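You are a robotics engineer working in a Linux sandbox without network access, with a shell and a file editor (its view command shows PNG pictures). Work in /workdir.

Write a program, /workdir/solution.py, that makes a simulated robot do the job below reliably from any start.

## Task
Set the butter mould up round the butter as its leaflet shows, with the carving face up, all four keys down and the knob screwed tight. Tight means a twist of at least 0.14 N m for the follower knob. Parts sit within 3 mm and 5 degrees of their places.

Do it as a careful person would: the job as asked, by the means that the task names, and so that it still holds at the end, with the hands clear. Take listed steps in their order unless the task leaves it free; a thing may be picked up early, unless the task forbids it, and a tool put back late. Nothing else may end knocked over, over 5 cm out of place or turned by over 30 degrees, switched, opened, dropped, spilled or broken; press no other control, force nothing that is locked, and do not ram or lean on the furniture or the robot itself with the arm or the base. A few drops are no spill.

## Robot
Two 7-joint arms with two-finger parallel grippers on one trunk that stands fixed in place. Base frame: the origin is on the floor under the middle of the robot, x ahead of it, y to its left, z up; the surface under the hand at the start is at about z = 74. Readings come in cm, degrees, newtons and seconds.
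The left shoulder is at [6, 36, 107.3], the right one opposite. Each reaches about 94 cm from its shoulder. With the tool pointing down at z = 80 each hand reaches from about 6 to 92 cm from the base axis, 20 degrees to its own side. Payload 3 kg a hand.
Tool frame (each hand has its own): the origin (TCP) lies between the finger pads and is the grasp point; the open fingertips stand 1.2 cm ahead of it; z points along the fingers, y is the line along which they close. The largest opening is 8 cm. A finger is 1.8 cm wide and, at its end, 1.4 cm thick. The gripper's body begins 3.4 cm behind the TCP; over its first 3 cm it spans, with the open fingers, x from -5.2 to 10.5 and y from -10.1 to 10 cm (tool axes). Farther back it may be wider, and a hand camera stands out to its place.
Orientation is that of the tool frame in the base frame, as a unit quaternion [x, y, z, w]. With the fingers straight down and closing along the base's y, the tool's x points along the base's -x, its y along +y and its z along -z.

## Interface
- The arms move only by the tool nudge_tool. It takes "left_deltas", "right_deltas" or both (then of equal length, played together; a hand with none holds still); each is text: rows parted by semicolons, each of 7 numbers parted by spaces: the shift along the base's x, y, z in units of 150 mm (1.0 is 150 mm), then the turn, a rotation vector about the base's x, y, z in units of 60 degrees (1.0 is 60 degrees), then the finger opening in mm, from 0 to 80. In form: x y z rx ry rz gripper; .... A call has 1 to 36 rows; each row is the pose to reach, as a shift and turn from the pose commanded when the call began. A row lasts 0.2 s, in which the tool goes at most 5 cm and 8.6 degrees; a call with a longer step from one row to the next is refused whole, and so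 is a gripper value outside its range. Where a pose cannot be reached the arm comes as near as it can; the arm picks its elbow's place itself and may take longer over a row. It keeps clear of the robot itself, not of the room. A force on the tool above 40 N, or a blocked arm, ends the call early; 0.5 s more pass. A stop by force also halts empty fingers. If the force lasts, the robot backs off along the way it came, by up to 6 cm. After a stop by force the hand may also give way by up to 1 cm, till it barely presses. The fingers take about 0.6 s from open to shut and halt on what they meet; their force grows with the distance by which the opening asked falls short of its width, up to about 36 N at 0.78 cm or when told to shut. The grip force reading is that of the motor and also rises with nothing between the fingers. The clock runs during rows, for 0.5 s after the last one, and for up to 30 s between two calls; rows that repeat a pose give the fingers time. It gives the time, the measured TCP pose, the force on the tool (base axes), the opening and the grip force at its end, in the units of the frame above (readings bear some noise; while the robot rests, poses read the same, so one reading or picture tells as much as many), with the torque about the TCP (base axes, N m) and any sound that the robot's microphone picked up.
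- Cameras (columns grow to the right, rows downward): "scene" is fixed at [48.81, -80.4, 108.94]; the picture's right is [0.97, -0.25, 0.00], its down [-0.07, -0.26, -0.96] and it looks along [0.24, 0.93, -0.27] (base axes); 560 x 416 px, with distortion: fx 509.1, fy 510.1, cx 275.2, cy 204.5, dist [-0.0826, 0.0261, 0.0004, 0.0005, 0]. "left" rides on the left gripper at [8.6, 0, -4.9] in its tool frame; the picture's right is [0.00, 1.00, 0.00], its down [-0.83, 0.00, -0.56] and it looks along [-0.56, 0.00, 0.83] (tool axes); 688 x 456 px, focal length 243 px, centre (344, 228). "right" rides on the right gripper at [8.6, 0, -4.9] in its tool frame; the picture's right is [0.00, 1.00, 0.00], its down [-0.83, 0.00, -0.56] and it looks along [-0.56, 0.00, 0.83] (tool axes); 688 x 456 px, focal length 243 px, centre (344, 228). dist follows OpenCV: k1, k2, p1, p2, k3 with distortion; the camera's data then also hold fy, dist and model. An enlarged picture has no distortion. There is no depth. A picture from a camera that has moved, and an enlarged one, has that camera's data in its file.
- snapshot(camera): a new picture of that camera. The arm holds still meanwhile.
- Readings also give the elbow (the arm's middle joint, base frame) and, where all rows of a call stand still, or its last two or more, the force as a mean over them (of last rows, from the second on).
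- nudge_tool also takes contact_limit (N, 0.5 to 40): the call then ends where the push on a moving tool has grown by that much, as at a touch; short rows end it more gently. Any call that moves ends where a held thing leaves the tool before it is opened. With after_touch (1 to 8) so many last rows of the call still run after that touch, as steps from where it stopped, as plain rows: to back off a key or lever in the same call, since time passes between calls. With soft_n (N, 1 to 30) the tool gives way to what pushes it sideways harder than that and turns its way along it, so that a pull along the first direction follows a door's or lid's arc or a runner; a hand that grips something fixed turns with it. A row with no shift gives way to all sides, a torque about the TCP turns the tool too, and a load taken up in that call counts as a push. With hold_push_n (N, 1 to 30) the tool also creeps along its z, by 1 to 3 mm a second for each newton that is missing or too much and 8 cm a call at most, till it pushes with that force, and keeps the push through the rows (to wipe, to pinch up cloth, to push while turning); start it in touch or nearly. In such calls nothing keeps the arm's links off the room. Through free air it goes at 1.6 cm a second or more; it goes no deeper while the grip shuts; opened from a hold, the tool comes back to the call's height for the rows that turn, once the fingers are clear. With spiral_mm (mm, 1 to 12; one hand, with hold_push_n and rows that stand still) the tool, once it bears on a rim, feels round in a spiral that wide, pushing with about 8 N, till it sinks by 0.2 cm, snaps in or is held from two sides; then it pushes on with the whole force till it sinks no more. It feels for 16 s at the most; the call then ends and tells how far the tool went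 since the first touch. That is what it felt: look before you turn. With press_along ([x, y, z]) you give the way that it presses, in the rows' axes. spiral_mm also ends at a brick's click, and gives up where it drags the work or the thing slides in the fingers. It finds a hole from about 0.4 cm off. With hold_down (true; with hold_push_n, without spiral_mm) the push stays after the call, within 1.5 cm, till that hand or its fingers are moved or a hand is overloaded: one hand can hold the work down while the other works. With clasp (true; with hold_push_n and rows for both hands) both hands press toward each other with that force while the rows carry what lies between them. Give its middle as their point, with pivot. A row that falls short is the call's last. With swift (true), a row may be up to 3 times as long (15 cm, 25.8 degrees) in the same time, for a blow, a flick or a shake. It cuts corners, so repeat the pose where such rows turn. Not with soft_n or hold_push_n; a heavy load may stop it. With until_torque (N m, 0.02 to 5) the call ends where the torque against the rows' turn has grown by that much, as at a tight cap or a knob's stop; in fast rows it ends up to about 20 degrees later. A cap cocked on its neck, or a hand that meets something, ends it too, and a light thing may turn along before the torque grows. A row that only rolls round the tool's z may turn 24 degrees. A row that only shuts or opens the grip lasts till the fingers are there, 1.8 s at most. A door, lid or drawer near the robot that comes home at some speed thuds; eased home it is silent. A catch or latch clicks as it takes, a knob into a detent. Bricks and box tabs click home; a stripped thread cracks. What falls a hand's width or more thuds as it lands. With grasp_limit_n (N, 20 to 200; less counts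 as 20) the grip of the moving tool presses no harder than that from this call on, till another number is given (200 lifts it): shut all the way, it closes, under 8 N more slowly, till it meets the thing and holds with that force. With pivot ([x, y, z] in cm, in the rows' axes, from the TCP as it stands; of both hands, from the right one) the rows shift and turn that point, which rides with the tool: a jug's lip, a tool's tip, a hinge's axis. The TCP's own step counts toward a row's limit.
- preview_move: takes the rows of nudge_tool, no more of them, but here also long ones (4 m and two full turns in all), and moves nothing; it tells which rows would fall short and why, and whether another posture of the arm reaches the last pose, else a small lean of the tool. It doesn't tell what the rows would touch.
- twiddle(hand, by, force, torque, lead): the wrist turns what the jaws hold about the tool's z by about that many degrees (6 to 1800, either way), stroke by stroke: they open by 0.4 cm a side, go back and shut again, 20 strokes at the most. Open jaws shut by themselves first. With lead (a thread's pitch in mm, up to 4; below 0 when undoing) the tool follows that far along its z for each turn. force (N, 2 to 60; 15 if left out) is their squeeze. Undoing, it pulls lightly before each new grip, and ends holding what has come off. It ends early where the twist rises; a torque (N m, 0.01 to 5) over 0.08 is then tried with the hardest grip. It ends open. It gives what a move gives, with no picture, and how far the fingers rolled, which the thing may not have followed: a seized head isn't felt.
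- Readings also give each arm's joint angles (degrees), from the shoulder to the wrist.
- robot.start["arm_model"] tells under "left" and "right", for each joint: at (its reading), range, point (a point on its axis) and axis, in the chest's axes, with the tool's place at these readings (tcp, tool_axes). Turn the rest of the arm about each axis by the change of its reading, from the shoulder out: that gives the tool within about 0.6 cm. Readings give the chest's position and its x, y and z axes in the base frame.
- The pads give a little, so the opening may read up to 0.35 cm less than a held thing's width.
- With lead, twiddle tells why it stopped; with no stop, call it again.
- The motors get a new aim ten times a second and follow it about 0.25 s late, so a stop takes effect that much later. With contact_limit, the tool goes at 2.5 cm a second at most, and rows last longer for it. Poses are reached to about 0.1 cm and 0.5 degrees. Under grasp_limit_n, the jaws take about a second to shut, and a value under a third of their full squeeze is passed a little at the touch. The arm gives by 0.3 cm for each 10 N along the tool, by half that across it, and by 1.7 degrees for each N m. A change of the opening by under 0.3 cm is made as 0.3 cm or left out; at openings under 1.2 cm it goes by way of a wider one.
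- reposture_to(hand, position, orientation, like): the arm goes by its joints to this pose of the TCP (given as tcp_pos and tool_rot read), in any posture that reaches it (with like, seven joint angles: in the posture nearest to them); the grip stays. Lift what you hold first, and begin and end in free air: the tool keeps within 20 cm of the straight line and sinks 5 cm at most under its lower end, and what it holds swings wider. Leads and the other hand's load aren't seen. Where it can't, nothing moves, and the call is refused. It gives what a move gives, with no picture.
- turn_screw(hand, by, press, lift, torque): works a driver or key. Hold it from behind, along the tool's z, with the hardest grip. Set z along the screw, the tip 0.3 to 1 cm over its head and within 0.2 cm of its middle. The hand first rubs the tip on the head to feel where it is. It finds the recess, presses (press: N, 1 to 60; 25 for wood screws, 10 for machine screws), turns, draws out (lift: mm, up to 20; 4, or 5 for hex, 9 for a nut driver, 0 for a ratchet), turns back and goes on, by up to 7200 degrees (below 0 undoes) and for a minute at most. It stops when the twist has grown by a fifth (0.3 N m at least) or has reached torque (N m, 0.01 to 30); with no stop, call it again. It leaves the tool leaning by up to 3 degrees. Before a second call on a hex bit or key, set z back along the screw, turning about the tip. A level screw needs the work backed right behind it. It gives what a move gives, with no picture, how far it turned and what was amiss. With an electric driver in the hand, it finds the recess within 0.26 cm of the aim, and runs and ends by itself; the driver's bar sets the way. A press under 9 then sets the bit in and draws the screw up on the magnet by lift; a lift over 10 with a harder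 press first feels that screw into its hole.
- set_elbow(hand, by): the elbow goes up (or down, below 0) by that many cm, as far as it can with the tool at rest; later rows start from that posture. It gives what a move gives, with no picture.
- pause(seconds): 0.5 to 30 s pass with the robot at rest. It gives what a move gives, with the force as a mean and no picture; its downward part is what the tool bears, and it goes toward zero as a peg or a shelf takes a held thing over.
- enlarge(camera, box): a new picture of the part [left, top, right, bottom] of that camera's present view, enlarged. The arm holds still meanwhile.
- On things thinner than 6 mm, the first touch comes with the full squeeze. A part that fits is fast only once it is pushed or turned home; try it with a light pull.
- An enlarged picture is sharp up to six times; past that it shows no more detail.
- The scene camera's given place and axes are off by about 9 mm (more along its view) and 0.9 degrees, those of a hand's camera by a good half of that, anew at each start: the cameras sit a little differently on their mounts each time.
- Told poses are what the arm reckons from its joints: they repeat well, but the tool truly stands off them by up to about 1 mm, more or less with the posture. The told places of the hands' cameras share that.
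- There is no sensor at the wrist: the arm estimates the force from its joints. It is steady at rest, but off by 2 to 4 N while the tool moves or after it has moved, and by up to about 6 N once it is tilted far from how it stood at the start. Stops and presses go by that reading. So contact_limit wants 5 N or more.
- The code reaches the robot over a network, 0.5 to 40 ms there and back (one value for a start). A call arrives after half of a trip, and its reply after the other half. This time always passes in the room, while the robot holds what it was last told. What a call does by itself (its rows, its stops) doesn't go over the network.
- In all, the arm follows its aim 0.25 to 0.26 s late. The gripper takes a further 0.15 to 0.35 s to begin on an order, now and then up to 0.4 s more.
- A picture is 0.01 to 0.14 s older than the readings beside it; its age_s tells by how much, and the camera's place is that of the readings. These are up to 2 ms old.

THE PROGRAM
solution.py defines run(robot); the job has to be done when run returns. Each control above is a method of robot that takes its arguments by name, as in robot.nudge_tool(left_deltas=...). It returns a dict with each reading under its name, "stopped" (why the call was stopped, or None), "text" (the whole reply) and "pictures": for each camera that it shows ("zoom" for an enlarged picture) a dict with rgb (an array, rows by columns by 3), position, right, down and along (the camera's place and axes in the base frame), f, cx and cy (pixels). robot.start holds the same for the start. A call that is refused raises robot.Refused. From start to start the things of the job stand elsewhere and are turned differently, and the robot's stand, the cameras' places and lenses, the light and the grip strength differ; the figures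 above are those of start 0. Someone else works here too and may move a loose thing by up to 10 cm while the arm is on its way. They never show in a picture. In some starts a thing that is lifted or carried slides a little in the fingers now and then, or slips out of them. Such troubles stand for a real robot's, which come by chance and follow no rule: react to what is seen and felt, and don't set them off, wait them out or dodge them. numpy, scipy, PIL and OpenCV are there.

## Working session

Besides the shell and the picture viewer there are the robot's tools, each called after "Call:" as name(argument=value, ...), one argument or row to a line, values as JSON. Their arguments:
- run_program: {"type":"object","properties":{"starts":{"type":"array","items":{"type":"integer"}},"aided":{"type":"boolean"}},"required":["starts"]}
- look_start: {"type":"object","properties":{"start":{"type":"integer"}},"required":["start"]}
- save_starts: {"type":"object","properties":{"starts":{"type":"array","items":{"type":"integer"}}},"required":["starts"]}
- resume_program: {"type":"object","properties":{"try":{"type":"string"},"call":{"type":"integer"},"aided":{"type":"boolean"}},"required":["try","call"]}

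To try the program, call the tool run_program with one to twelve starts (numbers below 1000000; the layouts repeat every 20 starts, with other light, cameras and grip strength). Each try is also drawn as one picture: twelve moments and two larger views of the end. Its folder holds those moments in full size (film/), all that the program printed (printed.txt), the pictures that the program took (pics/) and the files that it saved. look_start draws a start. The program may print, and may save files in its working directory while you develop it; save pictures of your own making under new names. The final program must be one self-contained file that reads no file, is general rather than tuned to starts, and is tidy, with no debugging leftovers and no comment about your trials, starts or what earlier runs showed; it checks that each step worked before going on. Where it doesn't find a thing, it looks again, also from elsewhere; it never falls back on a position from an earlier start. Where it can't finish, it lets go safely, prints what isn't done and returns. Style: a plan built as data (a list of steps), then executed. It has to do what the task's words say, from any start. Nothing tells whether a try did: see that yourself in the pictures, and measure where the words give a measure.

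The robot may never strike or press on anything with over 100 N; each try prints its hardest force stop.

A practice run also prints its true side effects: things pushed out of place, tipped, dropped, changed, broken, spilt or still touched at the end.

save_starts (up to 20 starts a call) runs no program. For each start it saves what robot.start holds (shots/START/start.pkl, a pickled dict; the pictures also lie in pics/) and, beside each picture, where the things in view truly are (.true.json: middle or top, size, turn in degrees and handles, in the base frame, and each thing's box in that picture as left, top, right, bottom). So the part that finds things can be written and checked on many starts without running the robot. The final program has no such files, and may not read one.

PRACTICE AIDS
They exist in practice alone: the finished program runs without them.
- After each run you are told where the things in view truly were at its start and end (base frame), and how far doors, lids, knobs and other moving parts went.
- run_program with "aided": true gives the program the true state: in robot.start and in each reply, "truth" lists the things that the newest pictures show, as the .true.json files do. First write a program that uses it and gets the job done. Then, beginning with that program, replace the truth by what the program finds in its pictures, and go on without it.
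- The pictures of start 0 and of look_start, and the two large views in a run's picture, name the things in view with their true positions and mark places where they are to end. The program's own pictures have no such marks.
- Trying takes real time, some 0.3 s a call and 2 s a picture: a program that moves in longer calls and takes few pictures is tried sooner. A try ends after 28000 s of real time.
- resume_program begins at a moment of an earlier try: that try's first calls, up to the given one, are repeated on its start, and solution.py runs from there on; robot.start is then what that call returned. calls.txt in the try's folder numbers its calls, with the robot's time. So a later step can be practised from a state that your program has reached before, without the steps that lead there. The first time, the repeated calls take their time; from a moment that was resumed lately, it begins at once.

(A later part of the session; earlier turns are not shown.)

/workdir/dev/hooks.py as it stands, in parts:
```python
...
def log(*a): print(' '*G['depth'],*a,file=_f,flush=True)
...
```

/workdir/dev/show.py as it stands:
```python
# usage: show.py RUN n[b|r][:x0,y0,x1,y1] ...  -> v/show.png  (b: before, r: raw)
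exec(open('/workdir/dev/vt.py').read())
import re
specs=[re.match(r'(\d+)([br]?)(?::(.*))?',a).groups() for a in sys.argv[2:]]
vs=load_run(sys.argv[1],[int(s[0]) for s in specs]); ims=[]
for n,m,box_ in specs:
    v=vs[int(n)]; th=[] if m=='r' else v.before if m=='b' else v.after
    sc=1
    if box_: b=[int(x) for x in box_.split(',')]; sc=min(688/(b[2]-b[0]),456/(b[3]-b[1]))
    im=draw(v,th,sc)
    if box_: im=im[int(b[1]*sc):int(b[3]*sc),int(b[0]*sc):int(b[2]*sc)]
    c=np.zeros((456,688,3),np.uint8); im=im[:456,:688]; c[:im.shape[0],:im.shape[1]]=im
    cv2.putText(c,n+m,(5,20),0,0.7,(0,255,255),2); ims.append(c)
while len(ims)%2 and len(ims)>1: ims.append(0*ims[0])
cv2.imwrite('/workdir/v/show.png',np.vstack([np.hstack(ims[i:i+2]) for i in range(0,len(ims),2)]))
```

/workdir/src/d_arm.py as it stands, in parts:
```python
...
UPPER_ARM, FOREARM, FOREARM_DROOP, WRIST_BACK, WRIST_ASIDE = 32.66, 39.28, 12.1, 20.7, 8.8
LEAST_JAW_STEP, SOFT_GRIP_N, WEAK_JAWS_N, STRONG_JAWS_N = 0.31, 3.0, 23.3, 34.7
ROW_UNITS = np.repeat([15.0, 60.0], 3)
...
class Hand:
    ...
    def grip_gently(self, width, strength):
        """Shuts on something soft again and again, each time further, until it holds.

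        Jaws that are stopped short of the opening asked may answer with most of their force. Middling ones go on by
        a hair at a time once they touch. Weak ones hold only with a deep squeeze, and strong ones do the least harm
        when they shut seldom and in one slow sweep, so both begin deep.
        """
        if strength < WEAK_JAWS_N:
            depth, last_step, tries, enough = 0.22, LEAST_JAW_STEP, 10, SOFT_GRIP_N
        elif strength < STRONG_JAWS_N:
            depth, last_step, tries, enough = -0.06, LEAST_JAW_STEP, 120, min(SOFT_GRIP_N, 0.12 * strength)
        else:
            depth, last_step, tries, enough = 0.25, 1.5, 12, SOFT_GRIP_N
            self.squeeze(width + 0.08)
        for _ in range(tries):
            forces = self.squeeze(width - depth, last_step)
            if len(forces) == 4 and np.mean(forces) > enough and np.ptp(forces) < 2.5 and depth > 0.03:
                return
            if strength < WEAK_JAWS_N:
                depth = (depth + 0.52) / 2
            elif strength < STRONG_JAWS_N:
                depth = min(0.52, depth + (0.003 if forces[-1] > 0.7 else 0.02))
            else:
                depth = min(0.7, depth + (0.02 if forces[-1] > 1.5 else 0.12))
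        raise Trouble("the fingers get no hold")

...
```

```bash
cd /workdir && ls runs/079_start222; python3 - <<'E'
import glob,collections,numpy as np
R=collections.defaultdict(list)
for d in sorted(glob.glob('runs/07[5-8]_*')):
    L=[l.split() for l in open(d+'/log.txt')]; L=[l for l in L if len(l)==8]
    for a,b in zip(L,L[1:]):
        if a[1]=='T': R[a[0]].append('%.2f%s'%(float(a[2])-float(b[2]),'*' if a[7]=='0' else ''))
for k in sorted(R): print(k,' '.join(sorted(R[k])))
E
for d in runs/075_*; do echo -n "${d:14}:"; awk 'NF==8{w=$3; if($2=="T")n++} END{printf "%d,%s  ",n,w}' $d/log.txt; done
```

```text
calls.txt
film
film.png
log.pkl
log.txt
pics
printed.txt
solution.py
cur 0.15* 0.33*
d11 0.10 0.10 0.10 0.10* 0.12 0.13 0.14 0.17 0.18 0.28* 0.29*
d15 0.10 0.15 0.20 0.20* 0.23 0.25 0.25
d18 0.15 0.18 0.20 0.23* 0.30* 0.31
d20 0.20 0.20 0.23* 0.25 0.25 0.28 0.30 0.30* 0.33* 0.40 0.40* 0.45
d22 0.10* 0.13 0.15 0.20 0.20 0.20 0.24 0.25 0.32 0.32* 0.39*
d24 0.14 0.15 0.21 0.23 0.24 0.25 0.28
d25 0.21 0.27 0.31 0.38
d27 0.25* 0.35
d30 0.10* 0.30 0.33* 0.44*
s31 0.28*
s55 0.33*
t25 0.28* 0.40*
t30 0.28 0.37* 0.37* 0.38
185:1,5.072  188:1,5.072  203:0,5.400  206:1,5.247  212:0,  213:1,5.122  
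```

```bash
cd /workdir && sed -i 's/0.31, 3.0, 23.3, 34.7/0.31, 3.0, 23.3, 39.5/; s/0.25, 1.5, 12, SOFT_GRIP_N/0.24, 1.5, 12, SOFT_GRIP_N/' src/d_arm.py && grep -n "39.5\|0.24, 1.5" src/d_arm.py && dev/mk.sh a-h dev/hooks.py
```

```text
8:LEAST_JAW_STEP, SOFT_GRIP_N, WEAK_JAWS_N, STRONG_JAWS_N = 0.31, 3.0, 23.3, 39.5
188:            depth, last_step, tries, enough = 0.24, 1.5, 12, SOFT_GRIP_N
2169 solution.py
```

Call:
run_program(
  starts=[223,226,227,228,229,230,231,233,234,236],
)

```text
start 223: the program ran to its end; ended at 900 s after 403 calls; force stops 0; side effects: none; picture: runs/080_start223/film.png
truly, at the start (base frame, cm): mould sole middle [64.2, -6.3, 75.4], turned 147.0 degrees; mould end middle [62.5, 33.7, 78.5], turned -93.0 degrees; mould side middle [73.9, 24.1, 78.0], turned -93.0 degrees; mould end middle [62.1, 27.7, 78.5], turned -93.0 degrees; mould side middle [79.4, 23.8, 78.0], turned -93.0 degrees; mould key middle [67.3, 20.9, 77.2], turned -93.0 degrees; mould key middle [66.9, 14.9, 77.2], turned -93.0 degrees; mould key middle [62.3, 21.2, 77.2], turned -93.0 degrees; mould key middle [62.0, 15.2, 77.2], turned -93.0 degrees; carved print plate middle [65.9, -32.2, 75.8], turned -91.0 degrees; butter block middle [78.3, -40.2, 77.4], turned -90.0 degrees; mould follower middle [47.5, -34.8, 76.4], turned 168.0 degrees; follower knob middle [44.9, 16.3, 75.7], turned 127.0 degrees; mould parts board middle [65.9, -32.2, 74.6], turned -91.0 degrees; mould rack middle [67.5, 24.4, 74.9], turned -93.0 degrees
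truly, at the end (base frame, cm): mould sole middle [62.0, -5.6, 75.4], turned 147.0 degrees; mould end middle [55.4, -1.3, 79.5], turned -33.0 degrees; mould side middle [64.1, -2.4, 80.0], turned -33.0 degrees; mould end middle [68.6, -9.9, 79.5], turned -33.0 degrees; mould side middle [59.9, -8.7, 80.0], turned -33.0 degrees; mould key middle [52.7, -5.4, 82.0], turned -33.0 degrees; mould key middle [58.1, 2.9, 82.0], turned -33.0 degrees; mould key middle [65.9, -14.0, 82.0], turned 147.0 degrees; mould key middle [71.3, -5.8, 82.0], turned -33.0 degrees; butter block middle [62.1, -5.6, 79.8], turned -33.0 degrees; mould follower middle [62.0, -5.6, 83.5], turned 148.0 degrees; follower knob middle [62.0, -5.6, 86.7], turned -170.0 degrees; striped shirt middle [67.2, 49.6, 77.0], its own corners (two of the hem, then the upper outer ends) [[68.3, 46.4, 74.9], [69.0, 49.0, 74.1], [75.8, 55.4, 74.1], [57.2, 46.9, 74.2]], the middle of its top edge [65.5, 53.9, 74.2], 21% lying open; mould parts board middle [65.9, -32.2, 74.6], turned -91.0 degrees; mould rack middle [67.5, 24.4, 74.9], turned -93.0 degrees
The mould is set up.

start 226: the program ran to its end; ended at 948 s after 461 calls; force stops 0; side effects: none; picture: runs/080_start226/film.png
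truly, at the start (base frame, cm): mould sole middle [70.0, 4.6, 75.4], turned -85.0 degrees; mould end middle [60.3, 42.1, 78.5], turned -87.0 degrees; mould side middle [72.8, 33.8, 78.0], turned -87.0 degrees; mould end middle [60.6, 36.1, 78.5], turned -87.0 degrees; mould side middle [78.3, 34.1, 78.0], turned -87.0 degrees; mould key middle [66.5, 29.9, 77.2], turned -87.0 degrees; mould key middle [66.8, 23.9, 77.2], turned -87.0 degrees; mould key middle [61.5, 29.7, 77.2], turned -87.0 degrees; mould key middle [61.8, 23.7, 77.2], turned -87.0 degrees; carved print plate middle [65.7, -20.9, 75.8], turned -93.0 degrees; butter block middle [82.7, -27.4, 76.7], turned 88.0 degrees; mould follower middle [47.9, -19.3, 76.4], turned -60.0 degrees; follower knob middle [46.6, 30.7, 75.7], turned -29.0 degrees; mould parts board middle [65.7, -20.9, 74.6], turned -93.0 degrees; mould rack middle [66.3, 33.4, 74.9], turned -87.0 degrees; striped shirt middle [67.1, 59.6, 77.0], its own corners (two of the hem, then the upper outer ends) [[68.3, 56.4, 74.9], [69.0, 59.0, 74.1], [75.8, 65.4, 74.1], [57.2, 56.9, 74.2]], the middle of its top edge [65.5, 64.0, 74.2], 21% lying open
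truly, at the end (base frame, cm): mould sole middle [68.3, 4.8, 75.4], turned -85.0 degrees; mould end middle [67.6, 12.7, 79.5], turned 95.0 degrees; mould side middle [72.1, 5.1, 80.0], turned -85.0 degrees; mould end middle [68.9, -3.1, 79.5], turned 95.0 degrees; mould side middle [64.4, 4.5, 80.0], turned -85.0 degrees; mould key middle [62.7, 12.3, 82.0], turned 95.0 degrees; mould key middle [72.5, 13.1, 82.0], turned -85.0 degrees; mould key middle [64.0, -3.5, 82.0], turned 95.0 degrees; mould key middle [73.8, -2.6, 82.0], turned -85.0 degrees; carved print plate middle [68.3, 4.8, 77.1], turned -85.0 degrees; butter block middle [68.3, 4.8, 79.8], turned 95.0 degrees; mould follower middle [68.2, 4.9, 83.5], turned -84.0 degrees; follower knob middle [68.2, 4.9, 86.7], turned -34.0 degrees; mould rack middle [66.3, 33.3, 74.9], turned -87.0 degrees; striped shirt middle [67.1, 59.6, 77.0], its own corners (two of the hem, then the upper outer ends) [[68.3, 56.4, 74.9], [69.0, 59.0, 74.1], [75.8, 65.4, 74.1], [57.2, 56.9, 74.2]], the middle of its top edge [65.5, 64.0, 74.2], 21% lying open; mould parts board middle [65.7, -20.8, 74.6], turned -93.0 degrees
The mould is set up.

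start 227: the program ran to its end; ended at 895 s after 400 calls; force stops 0; side effects: none; picture: runs/080_start227/film.png
truly, at the start (base frame, cm): mould sole middle [79.4, -5.7, 75.4], turned -13.0 degrees; mould end middle [70.1, 30.7, 78.5], turned -89.0 degrees; mould side middle [82.2, 21.8, 78.0], turned -89.0 degrees; mould end middle [70.2, 24.7, 78.5], turned -89.0 degrees; mould side middle [87.7, 21.9, 78.0], turned -89.0 degrees; mould key middle [75.8, 18.2, 77.2], turned -89.0 degrees; mould key middle [75.8, 12.2, 77.2], turned -89.0 degrees; mould key middle [70.8, 18.2, 77.2], turned -89.0 degrees; mould key middle [70.8, 12.2, 77.2], turned -89.0 degrees; carved print plate middle [75.0, -33.7, 75.8], turned -83.0 degrees; butter block middle [86.8, -34.4, 77.4], turned 119.0 degrees; mould follower middle [58.8, -30.3, 76.5], turned 41.0 degrees; follower knob middle [62.9, 17.1, 77.6], turned 86.0 degrees; mould rack middle [75.7, 21.7, 74.9], turned -89.0 degrees; striped shirt middle [77.1, 49.6, 77.0], its own corners (two of the hem, then the upper outer ends) [[78.3, 46.4, 74.9], [79.0, 49.0, 74.1], [85.8, 55.4, 74.1], [67.2, 46.9, 74.2]], the middle of its top edge [75.5, 54.0, 74.2], 21% lying open; mould parts board middle [75.9, -31.1, 74.6], turned -89.0 degrees
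truly, at the end (base frame, cm): mould sole middle [62.2, -3.9, 75.4], turned -12.0 degrees; mould end middle [54.5, -2.2, 79.5], turned -12.0 degrees; mould side middle [63.0, -0.1, 80.0], turned -13.0 degrees; mould end middle [70.0, -5.6, 79.5], turned -12.0 degrees; mould side middle [61.3, -7.6, 80.0], turned -12.0 degrees; mould key middle [53.5, -7.0, 82.0], turned -12.0 degrees; mould key middle [55.6, 2.7, 82.0], turned -13.0 degrees; mould key middle [68.9, -10.4, 82.0], turned -12.0 degrees; mould key middle [71.0, -0.7, 82.0], turned -13.0 degrees; butter block middle [62.3, -3.9, 79.8], turned 168.0 degrees; mould follower middle [62.2, -3.9, 83.5], turned -11.0 degrees; follower knob middle [62.2, -3.9, 86.7], turned -20.0 degrees; striped shirt middle [77.1, 49.6, 77.0], its own corners (two of the hem, then the upper outer ends) [[78.3, 46.4, 74.9], [79.0, 49.0, 74.1], [85.8, 55.4, 74.1], [67.2, 46.9, 74.2]], the middle of its top edge [75.5, 54.0, 74.2], 21% lying open; mould parts board middle [75.9, -31.1, 74.6], turned -89.0 degrees
The mould is set up.

start 228: the program ran to its end; ended at 889 s after 425 calls; force stops 0; side effects: none; picture: runs/080_start228/film.png
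truly, at the start (base frame, cm): mould sole middle [67.6, -1.6, 75.4], turned -87.0 degrees; mould end middle [60.6, 35.1, 78.5], turned -92.0 degrees; mould side middle [72.2, 25.6, 78.0], turned -92.0 degrees; mould end middle [60.4, 29.1, 78.5], turned -92.0 degrees; mould side middle [77.7, 25.4, 78.0], turned -92.0 degrees; mould key middle [65.6, 22.4, 77.2], turned -92.0 degrees; mould key middle [65.3, 16.4, 77.2], turned -92.0 degrees; mould key middle [60.6, 22.6, 77.2], turned -92.0 degrees; mould key middle [60.3, 16.6, 77.2], turned -92.0 degrees; carved print plate middle [67.7, -35.9, 75.8], turned 80.0 degrees; butter block middle [78.8, -28.6, 77.4], turned 94.0 degrees; mould follower middle [52.2, -30.2, 76.8], turned -115.0 degrees; follower knob middle [45.8, 24.6, 75.6], turned -160.0 degrees; mould rack middle [65.7, 25.9, 74.9], turned -92.0 degrees; mould parts board middle [67.1, -28.3, 74.6], turned -85.0 degrees; striped shirt middle [67.2, 54.6, 77.0], its own corners (two of the hem, then the upper outer ends) [[68.3, 51.4, 74.9], [69.0, 54.0, 74.1], [75.8, 60.4, 74.1], [57.2, 51.9, 74.2]], the middle of its top edge [65.5, 58.9, 74.2], 21% lying open
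truly, at the end (base frame, cm): mould sole middle [63.0, -2.6, 75.4], turned -87.0 degrees; mould end middle [62.7, 5.3, 79.5], turned 92.0 degrees; mould side middle [66.8, -2.3, 80.0], turned -88.0 degrees; mould end middle [63.4, -10.5, 79.5], turned 93.0 degrees; mould side middle [59.2, -2.7, 80.0], turned -88.0 degrees; mould key middle [57.7, 5.1, 82.0], turned 92.0 degrees; mould key middle [67.6, 5.6, 82.0], turned -88.0 degrees; mould key middle [58.5, -10.7, 82.0], turned 92.0 degrees; mould key middle [68.3, -10.3, 82.0], turned -88.0 degrees; carved print plate middle [63.1, -2.6, 77.1], turned 93.0 degrees; butter block middle [63.1, -2.6, 79.8], turned 93.0 degrees; mould follower middle [63.0, -2.4, 83.5], turned -87.0 degrees; follower knob middle [63.0, -2.4, 86.7], turned 168.0 degrees; striped shirt middle [67.2, 54.6, 77.0], its own corners (two of the hem, then the upper outer ends) [[68.3, 51.4, 74.9], [69.0, 54.0, 74.1], [75.8, 60.4, 74.1], [57.2, 51.9, 74.2]], the middle of its top edge [65.5, 58.9, 74.2], 21% lying open; mould parts board middle [67.1, -28.3, 74.6], turned -85.0 degrees; mould rack middle [65.7, 25.8, 74.9], turned -92.0 degrees
The mould is set up.

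start 229: the program ran to its end; ended at 1077 s after 490 calls; force stops 0; side effects: none; picture: runs/080_start229/film.png
truly, at the start (base frame, cm): mould sole middle [76.8, -2.6, 75.4], turned -91.0 degrees; mould end middle [71.3, 36.7, 78.5], turned -94.0 degrees; mould side middle [82.7, 26.9, 78.0], turned -94.0 degrees; mould end middle [70.9, 30.7, 78.5], turned -94.0 degrees; mould side middle [88.1, 26.5, 78.0], turned -94.0 degrees; mould key middle [75.9, 23.8, 77.2], turned -94.0 degrees; mould key middle [75.5, 17.8, 77.2], turned -94.0 degrees; mould key middle [70.9, 24.2, 77.2], turned -94.0 degrees; mould key middle [70.5, 18.2, 77.2], turned -94.0 degrees; carved print plate middle [76.9, -34.5, 75.8], turned -102.0 degrees; butter block middle [87.8, -20.0, 77.4], turned -8.0 degrees; mould follower middle [59.1, -24.9, 76.5], turned 54.0 degrees; follower knob middle [64.7, 25.3, 77.6], turned -79.0 degrees; mould parts board middle [75.9, -26.6, 74.6], turned -92.0 degrees; mould rack middle [76.2, 27.3, 74.9], turned -94.0 degrees
truly, at the end (base frame, cm): mould sole middle [65.1, -0.6, 75.4], turned -91.0 degrees; mould end middle [65.3, 7.3, 79.5], turned 89.0 degrees; mould side middle [69.0, -0.7, 80.0], turned -91.0 degrees; mould end middle [65.0, -8.5, 79.5], turned 89.0 degrees; mould side middle [61.3, -0.5, 80.0], turned -91.0 degrees; mould key middle [60.4, 7.4, 82.0], turned 89.0 degrees; mould key middle [70.3, 7.3, 82.0], turned -91.0 degrees; mould key middle [60.0, -8.3, 82.0], turned 89.0 degrees; mould key middle [69.9, -8.6, 82.0], turned -91.0 degrees; butter block middle [65.1, -0.6, 79.8], turned -91.0 degrees; mould follower middle [65.1, -0.6, 83.5], turned 90.0 degrees; follower knob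 middle [65.1, -0.6, 86.7], turned 176.0 degrees; striped shirt middle [77.1, 54.6, 77.0], its own corners (two of the hem, then the upper outer ends) [[78.3, 51.4, 74.9], [79.0, 54.0, 74.1], [85.8, 60.4, 74.1], [67.2, 51.9, 74.2]], the middle of its top edge [75.5, 59.0, 74.2], 21% lying open; mould rack middle [77.0, 27.1, 74.9], turned -93.0 degrees; mould parts board middle [75.9, -26.6, 74.6], turned -92.0 degrees
fit part key 2: the left hand stopped in row 3 (left hand): the held thing left the tool; the commanded pose is now the measured one
fit part key 3: the left hand stopped in row 8 (left hand): the held thing left the tool; the commanded pose is now the measured one
The mould is set up.

start 230: the program ran to its end; ended at 973 s after 449 calls; force stops 0; side effects: none; picture: runs/080_start230/film.png
truly, at the start (base frame, cm): mould sole middle [76.6, 10.2, 75.4], turned -99.0 degrees; mould end middle [68.6, 49.0, 78.5], turned -97.0 degrees; mould side middle [79.3, 38.5, 78.0], turned -97.0 degrees; mould end middle [67.8, 43.0, 78.5], turned -97.0 degrees; mould side middle [84.8, 37.8, 78.0], turned -97.0 degrees; mould key middle [72.4, 35.9, 77.2], turned -97.0 degrees; mould key middle [71.7, 29.9, 77.2], turned -97.0 degrees; mould key middle [67.5, 36.5, 77.2], turned -97.0 degrees; mould key middle [66.7, 30.6, 77.2], turned -97.0 degrees; carved print plate middle [67.7, -21.7, 75.8], turned 98.0 degrees; butter block middle [85.8, -17.8, 77.4], turned -179.0 degrees; mould follower middle [54.5, -13.4, 76.4], turned -60.0 degrees; follower knob middle [60.1, 32.3, 77.6], turned -148.0 degrees; mould rack middle [72.9, 39.3, 74.9], turned -97.0 degrees
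truly, at the end (base frame, cm): mould sole middle [68.8, 10.1, 75.4], turned -99.0 degrees; mould end middle [70.1, 17.9, 79.5], turned -99.0 degrees; mould side middle [72.6, 9.5, 80.0], turned -99.0 degrees; mould end middle [67.6, 2.3, 79.5], turned -99.0 degrees; mould side middle [65.1, 10.8, 80.0], turned -99.0 degrees; mould key middle [65.2, 18.7, 82.0], turned 81.0 degrees; mould key middle [74.9, 17.1, 82.0], turned -99.0 degrees; mould key middle [62.7, 3.1, 82.0], turned -99.0 degrees; mould key middle [72.4, 1.5, 82.0], turned 81.0 degrees; carved print plate middle [68.8, 10.1, 77.1], turned 81.0 degrees; mould follower middle [68.8, 10.1, 83.5], turned -98.0 degrees; follower knob middle [68.8, 10.1, 86.7], turned -63.0 degrees; mould rack middle [72.9, 39.3, 74.9], turned -97.0 degrees; striped shirt middle [72.1, 64.6, 77.0], its own corners (two of the hem, then the upper outer ends) [[73.3, 61.4, 74.9], [74.0, 64.0, 74.1], [80.8, 70.4, 74.1], [62.2, 61.9, 74.2]], the middle of its top edge [70.5, 69.0, 74.2], 21% lying open
fit part end 0: the left hand stopped in row 5 (left hand): the held thing left the tool; the commanded pose is now the measured one
The mould is set up.

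start 231: the program ran to its end; ended at 1171 s after 536 calls; force stops 0; side effects: none; picture: runs/080_start231/film.png
truly, at the start (base frame, cm): mould sole middle [75.0, -15.6, 75.4], turned -2.0 degrees; mould end middle [73.0, 25.5, 78.5], turned -99.0 degrees; mould side middle [83.5, 14.8, 78.0], turned -99.0 degrees; mould end middle [72.1, 19.6, 78.5], turned -99.0 degrees; mould side middle [88.9, 14.0, 78.0], turned -99.0 degrees; mould key middle [76.5, 12.3, 77.2], turned -99.0 degrees; mould key middle [75.6, 6.4, 77.2], turned -99.0 degrees; mould key middle [71.6, 13.1, 77.2], turned -99.0 degrees; mould key middle [70.7, 7.2, 77.2], turned -99.0 degrees; carved print plate middle [76.0, -36.0, 75.8], turned -90.0 degrees; butter block middle [88.5, -35.9, 77.4], turned 45.0 degrees; mould follower middle [57.6, -41.0, 76.4], turned 55.0 degrees; follower knob middle [58.4, 10.4, 75.7], turned 152.0 degrees; mould rack middle [77.1, 15.8, 74.9], turned -99.0 degrees; striped shirt middle [77.2, 44.6, 77.0], its own corners (two of the hem, then the upper outer ends) [[78.3, 41.4, 74.9], [79.0, 44.0, 74.1], [85.8, 50.4, 74.1], [67.2, 41.8, 74.2]], the middle of its top edge [75.5, 48.9, 74.2], 21% lying open
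truly, at the end (base frame, cm): mould sole middle [57.7, -9.6, 75.4], turned -1.0 degrees; mould end middle [49.8, -9.4, 79.5], turned -1.0 degrees; mould side middle [57.8, -5.8, 80.0], turned -1.0 degrees; mould end middle [65.6, -9.8, 79.5], turned -1.0 degrees; mould side middle [57.6, -13.4, 80.0], turned -1.0 degrees; mould key middle [49.7, -14.4, 82.0], turned -1.0 degrees; mould key middle [50.0, -4.5, 82.0], turned -1.0 degrees; mould key middle [65.5, -14.7, 82.0], turned -1.0 degrees; mould key middle [65.7, -4.9, 82.0], turned -1.0 degrees; butter block middle [57.8, -9.7, 79.8], turned -1.0 degrees; mould follower middle [57.7, -9.6, 83.5], turned 0.0 degrees; follower knob middle [57.7, -9.6, 86.7], turned -17.0 degrees; striped shirt middle [77.2, 44.6, 77.0], its own corners (two of the hem, then the upper outer ends) [[78.3, 41.4, 74.9], [79.0, 44.0, 74.1], [85.8, 50.4, 74.1], [67.2, 41.8, 74.2]], the middle of its top edge [75.5, 48.9, 74.2], 21% lying open; mould parts board middle [76.0, -36.0, 74.6], turned -90.0 degrees
fit part end 0: the end has slipped out
hang on tenons side 1: the side does not go home
fit part key 0: the left hand did not get where it was sent
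The mould is set up.

start 233: the program ran to its end; ended at 982 s after 479 calls; force stops 0; side effects: none; picture: runs/080_start233/film.png
truly, at the start (base frame, cm): mould sole middle [63.1, 7.3, 75.4], turned -3.0 degrees; mould end middle [60.0, 42.7, 78.5], turned -86.0 degrees; mould side middle [72.6, 34.5, 78.0], turned -86.0 degrees; mould end middle [60.4, 36.7, 78.5], turned -86.0 degrees; mould side middle [78.1, 34.9, 78.0], turned -86.0 degrees; mould key middle [66.4, 30.6, 77.2], turned -86.0 degrees; mould key middle [66.8, 24.6, 77.2], turned -86.0 degrees; mould key middle [61.4, 30.3, 77.2], turned -86.0 degrees; mould key middle [61.8, 24.3, 77.2], turned -86.0 degrees; carved print plate middle [67.3, -26.5, 75.8], turned 92.0 degrees; butter block middle [81.4, -23.0, 77.2], turned 160.0 degrees; mould follower middle [52.7, -17.6, 76.8], turned -41.0 degrees; follower knob middle [44.8, 22.4, 75.7], turned -156.0 degrees; mould parts board middle [66.0, -21.0, 74.6], turned -90.0 degrees; mould rack middle [66.1, 34.1, 74.9], turned -86.0 degrees; striped shirt middle [67.1, 59.6, 77.0], its own corners (two of the hem, then the upper outer ends) [[68.3, 56.4, 74.9], [69.0, 59.0, 74.1], [75.8, 65.4, 74.1], [57.2, 56.9, 74.2]], the middle of its top edge [65.5, 64.0, 74.2], 21% lying open
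truly, at the end (base frame, cm): mould sole middle [63.1, 7.3, 75.4], turned -3.0 degrees; mould end middle [55.2, 7.7, 79.5], turned -3.0 degrees; mould side middle [63.3, 11.1, 80.0], turned -3.0 degrees; mould end middle [71.0, 6.8, 79.5], turned -3.0 degrees; mould side middle [62.9, 3.4, 80.0], turned -3.0 degrees; mould key middle [55.0, 2.8, 82.0], turned -3.0 degrees; mould key middle [55.5, 12.6, 82.0], turned -3.0 degrees; mould key middle [70.7, 1.9, 82.0], turned -3.0 degrees; mould key middle [71.3, 11.7, 82.0], turned -3.0 degrees; butter block middle [63.1, 7.3, 79.8], turned -3.0 degrees; mould follower middle [63.2, 7.2, 83.5], turned 178.0 degrees; follower knob middle [63.2, 7.2, 86.7], turned 139.0 degrees; mould rack middle [66.1, 34.1, 74.9], turned -86.0 degrees; striped shirt middle [67.1, 59.6, 77.0], its own corners (two of the hem, then the upper outer ends) [[68.3, 56.4, 74.9], [69.0, 59.0, 74.1], [75.8, 65.4, 74.1], [57.2, 56.9, 74.2]], the middle of its top edge [65.5, 64.0, 74.2], 21% lying open; mould parts board middle [66.0, -21.0, 74.6], turned -90.0 degrees
The mould is set up.

start 234: the program ran to its end; ended at 1387 s after 600 calls; force stops 0; side effects: none; picture: runs/080_start234/film.png
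truly, at the start (base frame, cm): mould sole middle [77.1, -4.4, 75.4], turned -88.0 degrees; mould end middle [71.2, 39.1, 78.5], turned -89.0 degrees; mould side middle [83.3, 30.3, 78.0], turned -89.0 degrees; mould end middle [71.3, 33.1, 78.5], turned -89.0 degrees; mould side middle [88.8, 30.3, 78.0], turned -89.0 degrees; mould key middle [76.9, 26.7, 77.2], turned -89.0 degrees; mould key middle [76.9, 20.7, 77.2], turned -89.0 degrees; mould key middle [71.9, 26.6, 77.2], turned -89.0 degrees; mould key middle [71.9, 20.6, 77.2], turned -89.0 degrees; carved print plate middle [78.3, -30.5, 75.8], turned -84.0 degrees; butter block middle [90.4, -32.4, 77.4], turned -41.0 degrees; mould follower middle [65.2, -26.1, 76.8], turned -10.0 degrees; follower knob middle [59.1, 20.8, 76.2], turned -134.0 degrees; mould rack middle [76.8, 30.2, 74.9], turned -89.0 degrees; striped shirt middle [77.2, 54.6, 77.0], its own corners (two of the hem, then the upper outer ends) [[78.3, 51.4, 74.9], [79.0, 54.0, 74.1], [85.8, 60.4, 74.1], [67.2, 51.8, 74.2]], the middle of its top edge [75.5, 58.9, 74.2], 21% lying open; mould parts board middle [78.3, -30.5, 74.6], turned -84.0 degrees
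truly, at the end (base frame, cm): mould sole middle [65.7, 0.3, 75.4], turned -88.0 degrees; mould end middle [65.4, 8.2, 79.5], turned 92.0 degrees; mould side middle [69.5, 0.4, 80.0], turned -88.0 degrees; mould end middle [65.9, -7.6, 79.5], turned 92.0 degrees; mould side middle [61.9, 0.1, 80.0], turned -88.0 degrees; mould key middle [60.5, 8.0, 82.0], turned 92.0 degrees; mould key middle [70.3, 8.3, 82.0], turned -88.0 degrees; mould key middle [61.0, -7.8, 82.0], turned 92.0 degrees; mould key middle [70.9, -7.5, 82.0], turned -88.0 degrees; butter block middle [65.7, 0.2, 79.8], turned 93.0 degrees; mould follower middle [65.6, 0.3, 83.5], turned 93.0 degrees; follower knob middle [65.6, 0.3, 86.7], turned -171.0 degrees; striped shirt middle [77.2, 54.6, 77.0], its own corners (two of the hem, then the upper outer ends) [[78.3, 51.4, 74.9], [79.0, 54.0, 74.1], [85.8, 60.4, 74.1], [67.2, 51.8, 74.2]], the middle of its top edge [75.5, 58.9, 74.2], 21% lying open; mould rack middle [77.7, 30.2, 74.9], turned -89.0 degrees; mould parts board middle [78.3, -30.5, 74.6], turned -84.0 degrees
fit part end 1: the left hand stopped in row 6 (left hand): the held thing left the tool; the commanded pose is now the measured one
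fit part butter 0: the butter cannot be made out in the fingers
fit part butter 0: the butter cannot be made out in the fingers
fit part butter 0: the right hand stopped in row 13 (right hand): the held thing left the tool; the commanded pose is now the measured one
fit part butter 0: the fingers met something at the butter
fit part butter 0: the fingers met something at the butter
fit part butter 0: the butter does not come free
The mould is set up.

start 236: the program ran to its end; ended at 802 s after 369 calls; force stops 0; side effects: none; picture: runs/080_start236/film.png
truly, at the start (base frame, cm): mould sole middle [72.2, -6.3, 75.4], turned -82.0 degrees; mould end middle [67.3, 30.8, 78.5], turned -92.0 degrees; mould side middle [79.0, 21.4, 78.0], turned -92.0 degrees; mould end middle [67.1, 24.8, 78.5], turned -92.0 degrees; mould side middle [84.5, 21.2, 78.0], turned -92.0 degrees; mould key middle [72.4, 18.1, 77.2], turned -92.0 degrees; mould key middle [72.2, 12.1, 77.2], turned -92.0 degrees; mould key middle [67.4, 18.3, 77.2], turned -92.0 degrees; mould key middle [67.2, 12.3, 77.2], turned -92.0 degrees; carved print plate middle [69.4, -28.2, 75.8], turned 82.0 degrees; butter block middle [84.0, -40.4, 77.3], turned -92.0 degrees; mould follower middle [55.0, -33.6, 76.6], turned 71.0 degrees; follower knob middle [61.3, 15.5, 78.0], turned -92.0 degrees; mould rack middle [72.5, 21.6, 74.9], turned -92.0 degrees; mould parts board middle [71.0, -31.0, 74.6], turned -90.0 degrees; striped shirt middle [72.2, 49.6, 77.0], its own corners (two of the hem, then the upper outer ends) [[73.3, 46.4, 74.9], [74.0, 49.0, 74.1], [80.8, 55.4, 74.1], [62.2, 46.9, 74.2]], the middle of its top edge [70.5, 53.9, 74.2], 21% lying open
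truly, at the end (base frame, cm): mould sole middle [60.4, -6.3, 75.4], turned -82.0 degrees; mould end middle [59.4, 1.5, 79.5], turned 98.0 degrees; mould side middle [64.2, -5.8, 80.0], turned -83.0 degrees; mould end middle [61.5, -14.1, 79.5], turned -83.0 degrees; mould side middle [56.6, -6.8, 80.0], turned -83.0 degrees; mould key middle [54.5, 0.8, 82.0], turned 97.0 degrees; mould key middle [64.3, 2.2, 82.0], turned -83.0 degrees; mould key middle [56.6, -14.8, 82.0], turned 97.0 degrees; mould key middle [66.4, -13.5, 82.0], turned -83.0 degrees; carved print plate middle [60.5, -6.2, 77.1], turned 98.0 degrees; butter block middle [60.5, -6.3, 79.8], turned -82.0 degrees; mould follower middle [60.5, -6.4, 83.5], turned 97.0 degrees; follower knob middle [60.5, -6.4, 86.7], turned 172.0 degrees; striped shirt middle [72.2, 49.6, 77.0], its own corners (two of the hem, then the upper outer ends) [[73.3, 46.4, 74.9], [74.0, 49.0, 74.1], [80.8, 55.4, 74.1], [62.2, 46.9, 74.2]], the middle of its top edge [70.5, 53.9, 74.2], 21% lying open; mould parts board middle [71.0, -31.0, 74.6], turned -90.0 degrees; mould rack middle [72.5, 21.6, 74.9], turned -92.0 degrees
The mould is set up.
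```

```bash
cd /workdir && cp solution.py v/sol_080.py && awk '/> fit_part butter/{p=1} /> hang_on/{p=0} p' runs/080_start234/log.txt | grep -v "grip \|best_in" | cut -c1-175 | head -75
```

```text
 > fit_part butter 0 call 137 t 274.8
  examine [v47,v48] butter@[ 90.35 -32.41  77.41]/139/t0 but 154/171  
  choose_pick butter@[ 90.35 -32.41  77.41]/139/t0 [right,G(p[1.17 0.   2.77] z[-0.34  0.   -0.94] y[ 0. -1.  0.] w5.4 r0 o8.0)] J[71.1  19.13 48.19 57.12] 
  confirm v49 True butter@[ 90.34 -32.41  77.42]/139/t0 step[-0.01  0.    0.01 -0.04  0.05  0.05] but 229/257  
  confirm v50 True butter@[ 90.35 -32.39  77.42]/139/t0 step[ 0.01  0.01  0.   -0.05 -0.03 -0.04] but 229/256  
  closings 45N n2 5.16>5.23/3.1 5.48>5.48/0.0
  measure_hold v51 tcp[0.86 0.01 2.57] lean[-0.35  0.   -0.94] but 4/71  
  measure_hold v52 tcp[0.7  0.03 2.55] lean[-0.36 -0.   -0.93] but 7/67  
  confirm v52 True sole@[65.71  0.22 75.45]/92/t0 step[-0.03  0.02 -0.   -0.03  0.02 -0.04] sol 30/33 end 111/135 pla 88/90  
  measure off[-0.17 -0.    7.62  0.11  0.41 -0.19] F[-0.2 -0.4 -2.2] ae[-0.01  0.04  0.1 ] 
     * right [65.8  -0.48 82.2 ] F [1.2, 0.2, -2.6] gap 5.23 3.2 ['stopped in row 14 (right hand): touch']
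  measure_hold v53 tcp[0.7  0.03 2.55] lean[-0.36 -0.   -0.93] sol 30/33 end 111/135 pla 88/90  
  measure off[-0.02 -0.08  1.88 -0.25  0.1   0.31] F[ 1.2  0.2 -2.6] ae[ 0.04 -0.01 -0.02] 
  !! measure_hold the butter cannot be made out in the fingers
 > recover call 168 t 336.5
  > inspect call 169 t 340.9
   examine [v55,v56] sole@[65.7   0.21 75.4 ]/92/t0 sol 290/328 end 312/403 end 288/365 pla 470/506  
   misfit [v55,v56] 0.06 [ 0.02  0.04  0.05  0.02 -0.09 -0.2 ] end 314/403  
   misfit [v55,v56] 0.04 [ 0.03  0.03  0.    0.09 -0.03  0.24] end 297/374  
   misfit [v55,v56] 0.04 [ 0.01 -0.02 -0.03 -0.15 -0.27 -0.19] pla 458/495  
 > fit_part butter 0 call 175 t 361.1
  measure_hold v57 tcp[0.95 0.1  2.39] lean[-0.34 -0.03 -0.94] but 6/66  
  confirm v57 True sole@[65.75  0.23 75.43]/92/t0 step[ 0.05  0.02  0.03  0.    0.02 -0.29] sol 28/38 end 95/113 pla 97/100  
  measure off[ 0.3   0.02  7.64 -1.47 -1.43 -0.24] F[ 0.2 -0.1 -1.6] ae[ 0.05  0.01 -0.01] 
     * right [65.9  -0.65 86.21] F [0.8, -0.5, -4.2] gap 5.23 2.8 ['stopped in row 6 (right hand): touch']
  !! measure_hold the butter cannot be made out in the fingers
 > recover call 183 t 385.1
  > inspect call 184 t 389.2
   examine [v59,v60] sole@[65.68  0.22 75.38]/92/t0 sol 291/330 end 312/403 end 277/365 pla 472/511  
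   misfit [v59,v60] 0.08 [ 0.02  0.07  0.04  0.12 -0.11  0.08] end 311/403  
   misfit [v59,v60] 0.06 [ 0.04  0.05  0.01  0.19 -0.08  0.22] end 281/365  
   misfit [v59,v60] 0.03 [ 0.02 -0.01 -0.02 -0.09 -0.23 -0.19] pla 469/510  
 > fit_part butter 0 call 190 t 408.6
     * right [ 61.97 -12.82  94.99] F [2.2, 1.5, -1.0] gap 5.14 0.1 ['stopped in row 13 (right hand): the held thing left the tool']
  !! fit_part the right hand stopped in row 13 (right hand): the held thing left the tool; the commanded pose is now the measured one
 > recover call 193 t 421.2
  > inspect call 196 t 426.6
   examine [v61,v62] sole@[65.63  0.19 75.37]/92/t0 sol 287/322 end 313/392 end 280/365 pla 456/485  
   misfit [v61,v62] 0.06 [ 0.01  0.06  0.03  0.13 -0.12  0.11] end 313/392  
   misfit [v61,v62] 0.06 [ 0.02  0.04 -0.    0.13 -0.    0.2 ] end 281/365  
   misfit [v61,v62] 0.03 [ 0.01 -0.01 -0.02 -0.1  -0.23 -0.15] pla 430/461  
 > fit_part butter 0 call 200 t 432.8
  > relocate butter@[ 62.19 -11.93  77.07]/-112/t9 call 205 t 444.7
  examine [v67,v68] butter@[ 59.28 -24.6   76.76]/-124/t16 but 147/157  (8s)
  choose_pick butter@[ 59.28 -24.6   76.76]/-124/t16 [right,G(p[-0.16  0.    3.24] z[ 0.17  0.   -0.98] y[0. 1. 0.] w5.4 r-4 o8.0)] J[  46.64   53.07   27.45 -172.18] 
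  > draw_nearer butter@[ 59.28 -24.6   76.76]/-124/t16 call 213 t 468.2
   confirm v69 True butter@[ 59.29 -24.62  76.8 ]/-124/t16 step[-0.01 -0.01  0.03  0.05  0.71 -0.02] but 39/40  
  > relocate butter@[ 54.3  -32.19  76.79]/-124/t16 call 224 t 496.0
  examine [v74,v75] butter@[ 56.66 -26.87  76.07]/-123/t0 but 144/158  (11s)
  choose_pick butter@[ 56.66 -26.87  76.07]/-123/t0 [right,G(p[1.  0.  2.3] z[ 0.  0. -1.] y[ 0. -1.  0.] w5.4 r0 o8.0)] J[ 43.34   1.08  18.16 -48.46] 
  confirm v76 True butter@[ 56.65 -26.88  76.09]/-123/t0 step[-0.   -0.01  0.02 -0.11 -0.19  0.04] but 221/240  
  confirm v77 True butter@[ 56.66 -26.88  76.1 ]/-123/t0 step[ 0.   -0.    0.   -0.04  0.11 -0.01] but 220/239  
     * right [ 56.08 -27.77  76.94] F [-1.3, 1.2, 0.5] gap 7.96 0.1 ['stopped in row 10 (right hand): touch']
     * right [ 56.11 -27.75  76.92] F [0.6, -0.8, 0.6] gap 7.96 0.1 ['stopped in row 2 (right hand): touch']
  !! fit_part the fingers met something at the butter
 > recover call 238 t 530.4
  > inspect call 241 t 535.5
   examine [v78,v79] sole@[65.74  0.23 75.39]/92/t0 sol 276/330 end 322/403 end 286/366 pla 477/514  
   misfit [v78,v79] 0.05 [ 0.03  0.05  0.03  0.25 -0.27  0.22] end 321/403  
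   misfit [v78,v79] 0.05 [ 0.04  0.02 -0.02  0.07 -0.15  0.28] end 288/365  
   misfit [v78,v79] 0.08 [ 0.02 -0.05 -0.07 -0.22 -0.51 -0.12] pla 434/457  
 > fit_part butter 0 call 245 t 543.3
  examine [v80,v81] butter@[ 56.64 -26.88  76.11]/-123/t0 but 143/157  
  choose_pick butter@[ 56.64 -26.88  76.11]/-123/t0 [right,G(p[1.  0.  2.3] z[ 0.  0. -1.] y[ 0. -1.  0.] w5.4 r0 o8.0)] J[ 43.28   0.33  18.05 -47.84] 
  confirm v82 True butter@[ 56.64 -26.87  76.12]/-123/t0 step[ 0.    0.    0.01 -0.1  -0.13  0.01] but 220/239  
  confirm v83 True butter@[ 56.65 -26.89  76.12]/-123/t0 step[ 0.01 -0.01  0.    0.11  0.17 -0.02] but 219/238  
     * right [ 56.12 -27.7   76.91] F [-0.4, -0.2, 0.8] gap 7.96 0.1 ['stopped in row 10 (right hand): touch']
     * right [ 56.11 -27.71  76.88] F [-2.0, -0.6, 0.5] gap 7.96 0.0 ['stopped in row 2 (right hand): touch']
  !! fit_part the fingers met something at the butter
 > recover call 256 t 566.3
  > inspect call 259 t 571.5
   examine [v84,v85] sole@[65.75  0.2  75.38]/92/t0 sol 272/330 end 321/403 end 281/365 pla 473/511  
   misfit [v84,v85] 0.07 [ 0.02  0.05  0.04  0.05 -0.15  0.07] end 323/403  
   misfit [v84,v85] 0.06 [ 0.03  0.02  0.01  0.   -0.07  0.24] end 280/365  
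   misfit [v84,v85] 0.05 [ 0.02 -0.03 -0.04 -0.12 -0.38 -0.12] pla 435/466  
```

```bash
cd /workdir && sed -n 212,300p src/g_job.py
```

```text
    def pick(self, part, target):
        hand, grasp = self.come_over(part, target)
        self.close_on(hand, part, grasp)
        drawn_out = shifted(hand.aim, target.way_out(part))
        if hand.feel(drawn_out, shifted(drawn_out, 2.0 * Z), limit=18):
            raise Trouble(f"the {part.kind} does not come free")
        if grasp.roll and part.kind != "butter":
            hand.grip(0, grasp_limit_n=200)
        hand.go(shifted(hand.aim, 6.0 * Z), pace=2.0)
        slanted = hand.gap > grasp.width + 0.05 or not grasp.roll
        self.measure_hold(hand, self.view(hand, part), [inv(grasp.T)] + [hand.hold] * slanted)
        return hand

    def measure_hold(self, hand, view, guesses=()):
        """Sees how the part lies in the fingers, which it may have slid in or left.

        The less a fit moves it, the more that fit is favoured. A key shows so few edges that it is first held nearly still,
        and a side shows too little of its ends to be moved lengthwise.
        """
        if hand.has_lost_hold:
            raise Trouble(f"the {hand.held.kind} has slipped out")
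        part, others, tool = Thing(hand.held.kind, hand.held.T), self.besides(hand.held), hand.tool
        if part.kind == "butter" and hand.width > 5:
            part.shape = butter_shape(hand.gap + hand.grip_force / 100)
        if part.shape.weights[view.edge_points(part, others)].sum() < 25:
            return
        guesses = list(guesses) or [hand.hold]
        pivoted = [pose(R=rot(Y, pitch)) @ guesses[0] for pitch in (0, -15, 15, -30, 30)]
        sunk = [pose(z * Z) @ hold for hold in pivoted for z in (0.0, 0.9)]
        shoved = [pose(x * X) @ hold for hold in pivoted for x in (-0.8, 0.8) if part.kind != "side"]
        still = (0.05, 0.15, 0.05), (1.5, 0.7, 2.0)
        loose = (0.05 if part.kind == "side" else 0.4, 0.15, 0.4), (8.0 if part.kind == "butter" else 1.5, 6.0, 2.0)
        trials = [(guesses, still, FINE[1:], 0.075), (guesses, loose, FINE, 0.0),
                  (sunk, loose, COARSE[1:], -0.2), (shoved, loose, COARSE[1:], -0.3)]
        merit, T = -np.inf, None
        for holds, spreads, tolerances, favour in trials[part.kind != "key":]:
            for hold in holds:
                if merit < 1 + favour:
                    part.T = tool @ hold
                    support = fit([view], {part: Prior(part.T, *spreads, tool[:3, :3], tool[:3, 3])}, others, tolerances)[part]
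                    merit, T = max((merit, T), (share_found(support) + favour, part.T), key=lambda result: result[0])
        if merit < 0.33:
            raise Trouble(f"the {part.kind} cannot be made out in the fingers")
        hand.held.T, hand.hold = T, inv(tool) @ T

    def pass_on(self, giver, target):
        """Hands the part over, so that the other hand holds it as it has to be fitted; returns that hand, or None."""
        part, taker = giver.held, self.other(giver)
        given = Grasp(inv(giver.hold), giver.width, 0)
        plan = handover(giver, given, taker, part, target, bodies(self.besides(part)))
        if not plan:
            return None
        taken, meeting = plan
        self.travel(giver, meeting @ given.T)
        taker.opening = taken.opening
        self.cross(taker, backed(taken.tool(part.T), 10))
        self.measure_hold(giver, self.view(giver, part))
        if taker.feel(backed(taken.tool(part.T), APPROACH)) or not self.confirm(self.view(taker, part), part):
            raise Trouble(f"the {part.kind} is not where the {taker.name} hand expects it")
        giver.hold = inv(giver.tool) @ part.T
        self.close_on(taker, part, taken)
        giver.held = None
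        giver.grip(giver.width + 1.0)
        giver.feel(backed(giver.aim, 4.0))
        giver.go(backed(giver.aim, 10.0))
        self.park(giver)
        self.measure_hold(taker, self.view(taker, part), [inv(taken.T)])
        return taker

    def put_down(self, hand):
        """Lays the held part on a free spot of the table."""
        spot = spot_for(hand, hand.held, hand.hold, bodies(self.besides(hand.held)))
        if spot is None:
            raise Trouble(f"there is no room to lay the {hand.held.kind} down")
        tool = spot @ inv(hand.hold)
        self.travel(hand, shifted(tool, 1.5 * Z))
        hand.feel(shifted(tool, -0.3 * Z), limit=5, pace=0.15)
        self.let_go(hand)

    # ------------------------------------------------ fitting

    def measure(self, hand):
        """Sees the held part and the mould in one picture, where enough of them shows."""
        view = self.view(hand, hand.held) if hand.held.shape.radius < 4 else self.view(hand)
        self.measure_hold(hand, view)
        in_sight = sum(t.shape.weights[view.edge_points(t, self.things)].sum() for t in [self.sole] + self.sole.riders) > 100
        if in_sight and not self.confirm(view, self.sole):
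            raise Trouble("the mould is not where it was")
```

```bash
cd /workdir && python3 dev/show.py 080_start234 51 53 54 58; awk '/> fit_part butter/{n++} n>=6' runs/080_start234/log.txt | awk '/> hang_on/{exit} {print}' | grep -v "grip \|best_in\|misfit\|inspect\|examine .* sole" | cut -c1-175 | head -30
```

```text
 > fit_part butter 0 call 263 t 577.8
  examine [v86,v87] butter@[ 56.64 -26.87  76.1 ]/-123/t0 but 142/157  
  choose_pick butter@[ 56.64 -26.87  76.1 ]/-123/t0 [right,G(p[1.32 0.   3.19] z[-0.34  0.   -0.94] y[0. 1. 0.] w5.4 r8 o8.0)] J[43.29 60.35 23.74 72.84] (4s)
  > draw_nearer butter@[ 56.64 -26.87  76.1 ]/-123/t0 call 268 t 589.8
   confirm v88 True butter@[ 56.64 -26.91  76.14]/-123/t0 step[ 0.   -0.04  0.05  0.12 -0.1  -0.05] but 77/83  
  examine [v89,v90] butter@[ 51.26 -23.29  76.12]/-123/t0 but 155/172  
  choose_pick butter@[ 51.26 -23.29  76.12]/-123/t0 [right,G(p[0.  0.  2.3] z[ 0.  0. -1.] y[ 0. -1.  0.] w5.4 r-4 o8.0)] J[ 40.55   9.41  18.61 -49.98] 
  > draw_nearer butter@[ 51.26 -23.29  76.12]/-123/t0 call 279 t 620.1
   confirm v91 True butter@[ 51.3  -23.3   76.16]/-123/t0 step[ 0.04 -0.03  0.05 -0.29 -0.12 -0.01] but 45/46  
  examine [v92,v93] butter@[ 46.66 -30.47  76.1 ]/-123/t0 but 153/171  
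  choose_pick butter@[ 46.66 -30.47  76.1 ]/-123/t0 [right,G(p[0.  0.  2.3] z[ 0.17  0.   -0.98] y[ 0. -1.  0.] w5.4 r0 o8.0)] J[ 36.47  21.94  20.32 -28.59] 
  confirm v94 True butter@[ 46.65 -30.48  76.11]/-123/t0 step[-0.01 -0.02  0.01 -0.03 -0.01 -0.05] but 232/256  
  confirm v95 True butter@[ 46.67 -30.48  76.13]/-123/t0 step[0.01 0.01 0.02 0.15 0.1  0.02] but 231/256  
  closings 45N n2 5.16>5.10/6.6 5.48>5.48/0.0
     * right [ 46.67 -30.5   76.4 ] F [1.2, 0.3, -0.8] gap 5.1 6.7 ['stopped in row 1 (right hand): the held thing left the tool']
  !! fit_part the butter does not come free
 > recover call 307 t 674.9
 > fit_part butter 0 call 314 t 697.3
  measure_hold v98 tcp[ 0.02 -0.01  2.37] lean[ 0.17 -0.01 -0.98] but 61/63  
  confirm v98 True sole@[65.72  0.22 75.49]/92/t0 step[-0.04 -0.    0.09 -0.02  0.   -0.04] sol 60/73 end 111/145 pla 11/12  
  measure off[-0.01 -0.05  7.31 -0.12 -0.03 -0.01] F[-0.3  0.5 -2.9] ae[-0.02 -0.01 -0.1 ] 
  measure_hold v99 tcp[ 0.03 -0.01  2.39] lean[ 0.17  0.   -0.98] but 58/63  
  confirm v99 True sole@[65.72  0.25 75.45]/92/t0 step[-0.    0.03 -0.03 -0.    0.01  0.03] sol 48/52 end 90/114 end 7/8 pla 1/1  
  measure off[ 0.06  0.02  0.99  0.25 -0.04 -0.02] F[-1.   0.3 -4.4] ae[-0.01  0.08 -0.02] 
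  measure_hold v100 tcp[ 0.02 -0.01  2.38] lean[ 0.17 -0.   -0.98] but 42/44  
  confirm v100 True sole@[65.74  0.22 75.45]/92/t0 step[ 0.02 -0.03  0.    0.02 -0.02 -0.04] sol 44/48 end 52/68 end 4/4  
  measure off[-0.03 -0.01  0.1   0.   -0.02  0.02] F[-1.1 -0.1 -3.9] ae[ 0.03 -0.07  0.09] 
  confirm v101 True sole@[65.76  0.23 75.46]/92/t0 step[ 0.02  0.02  0.    0.01  0.04 -0.07] sol 42/50 end 47/55 end 92/101 pla 14/15  
```

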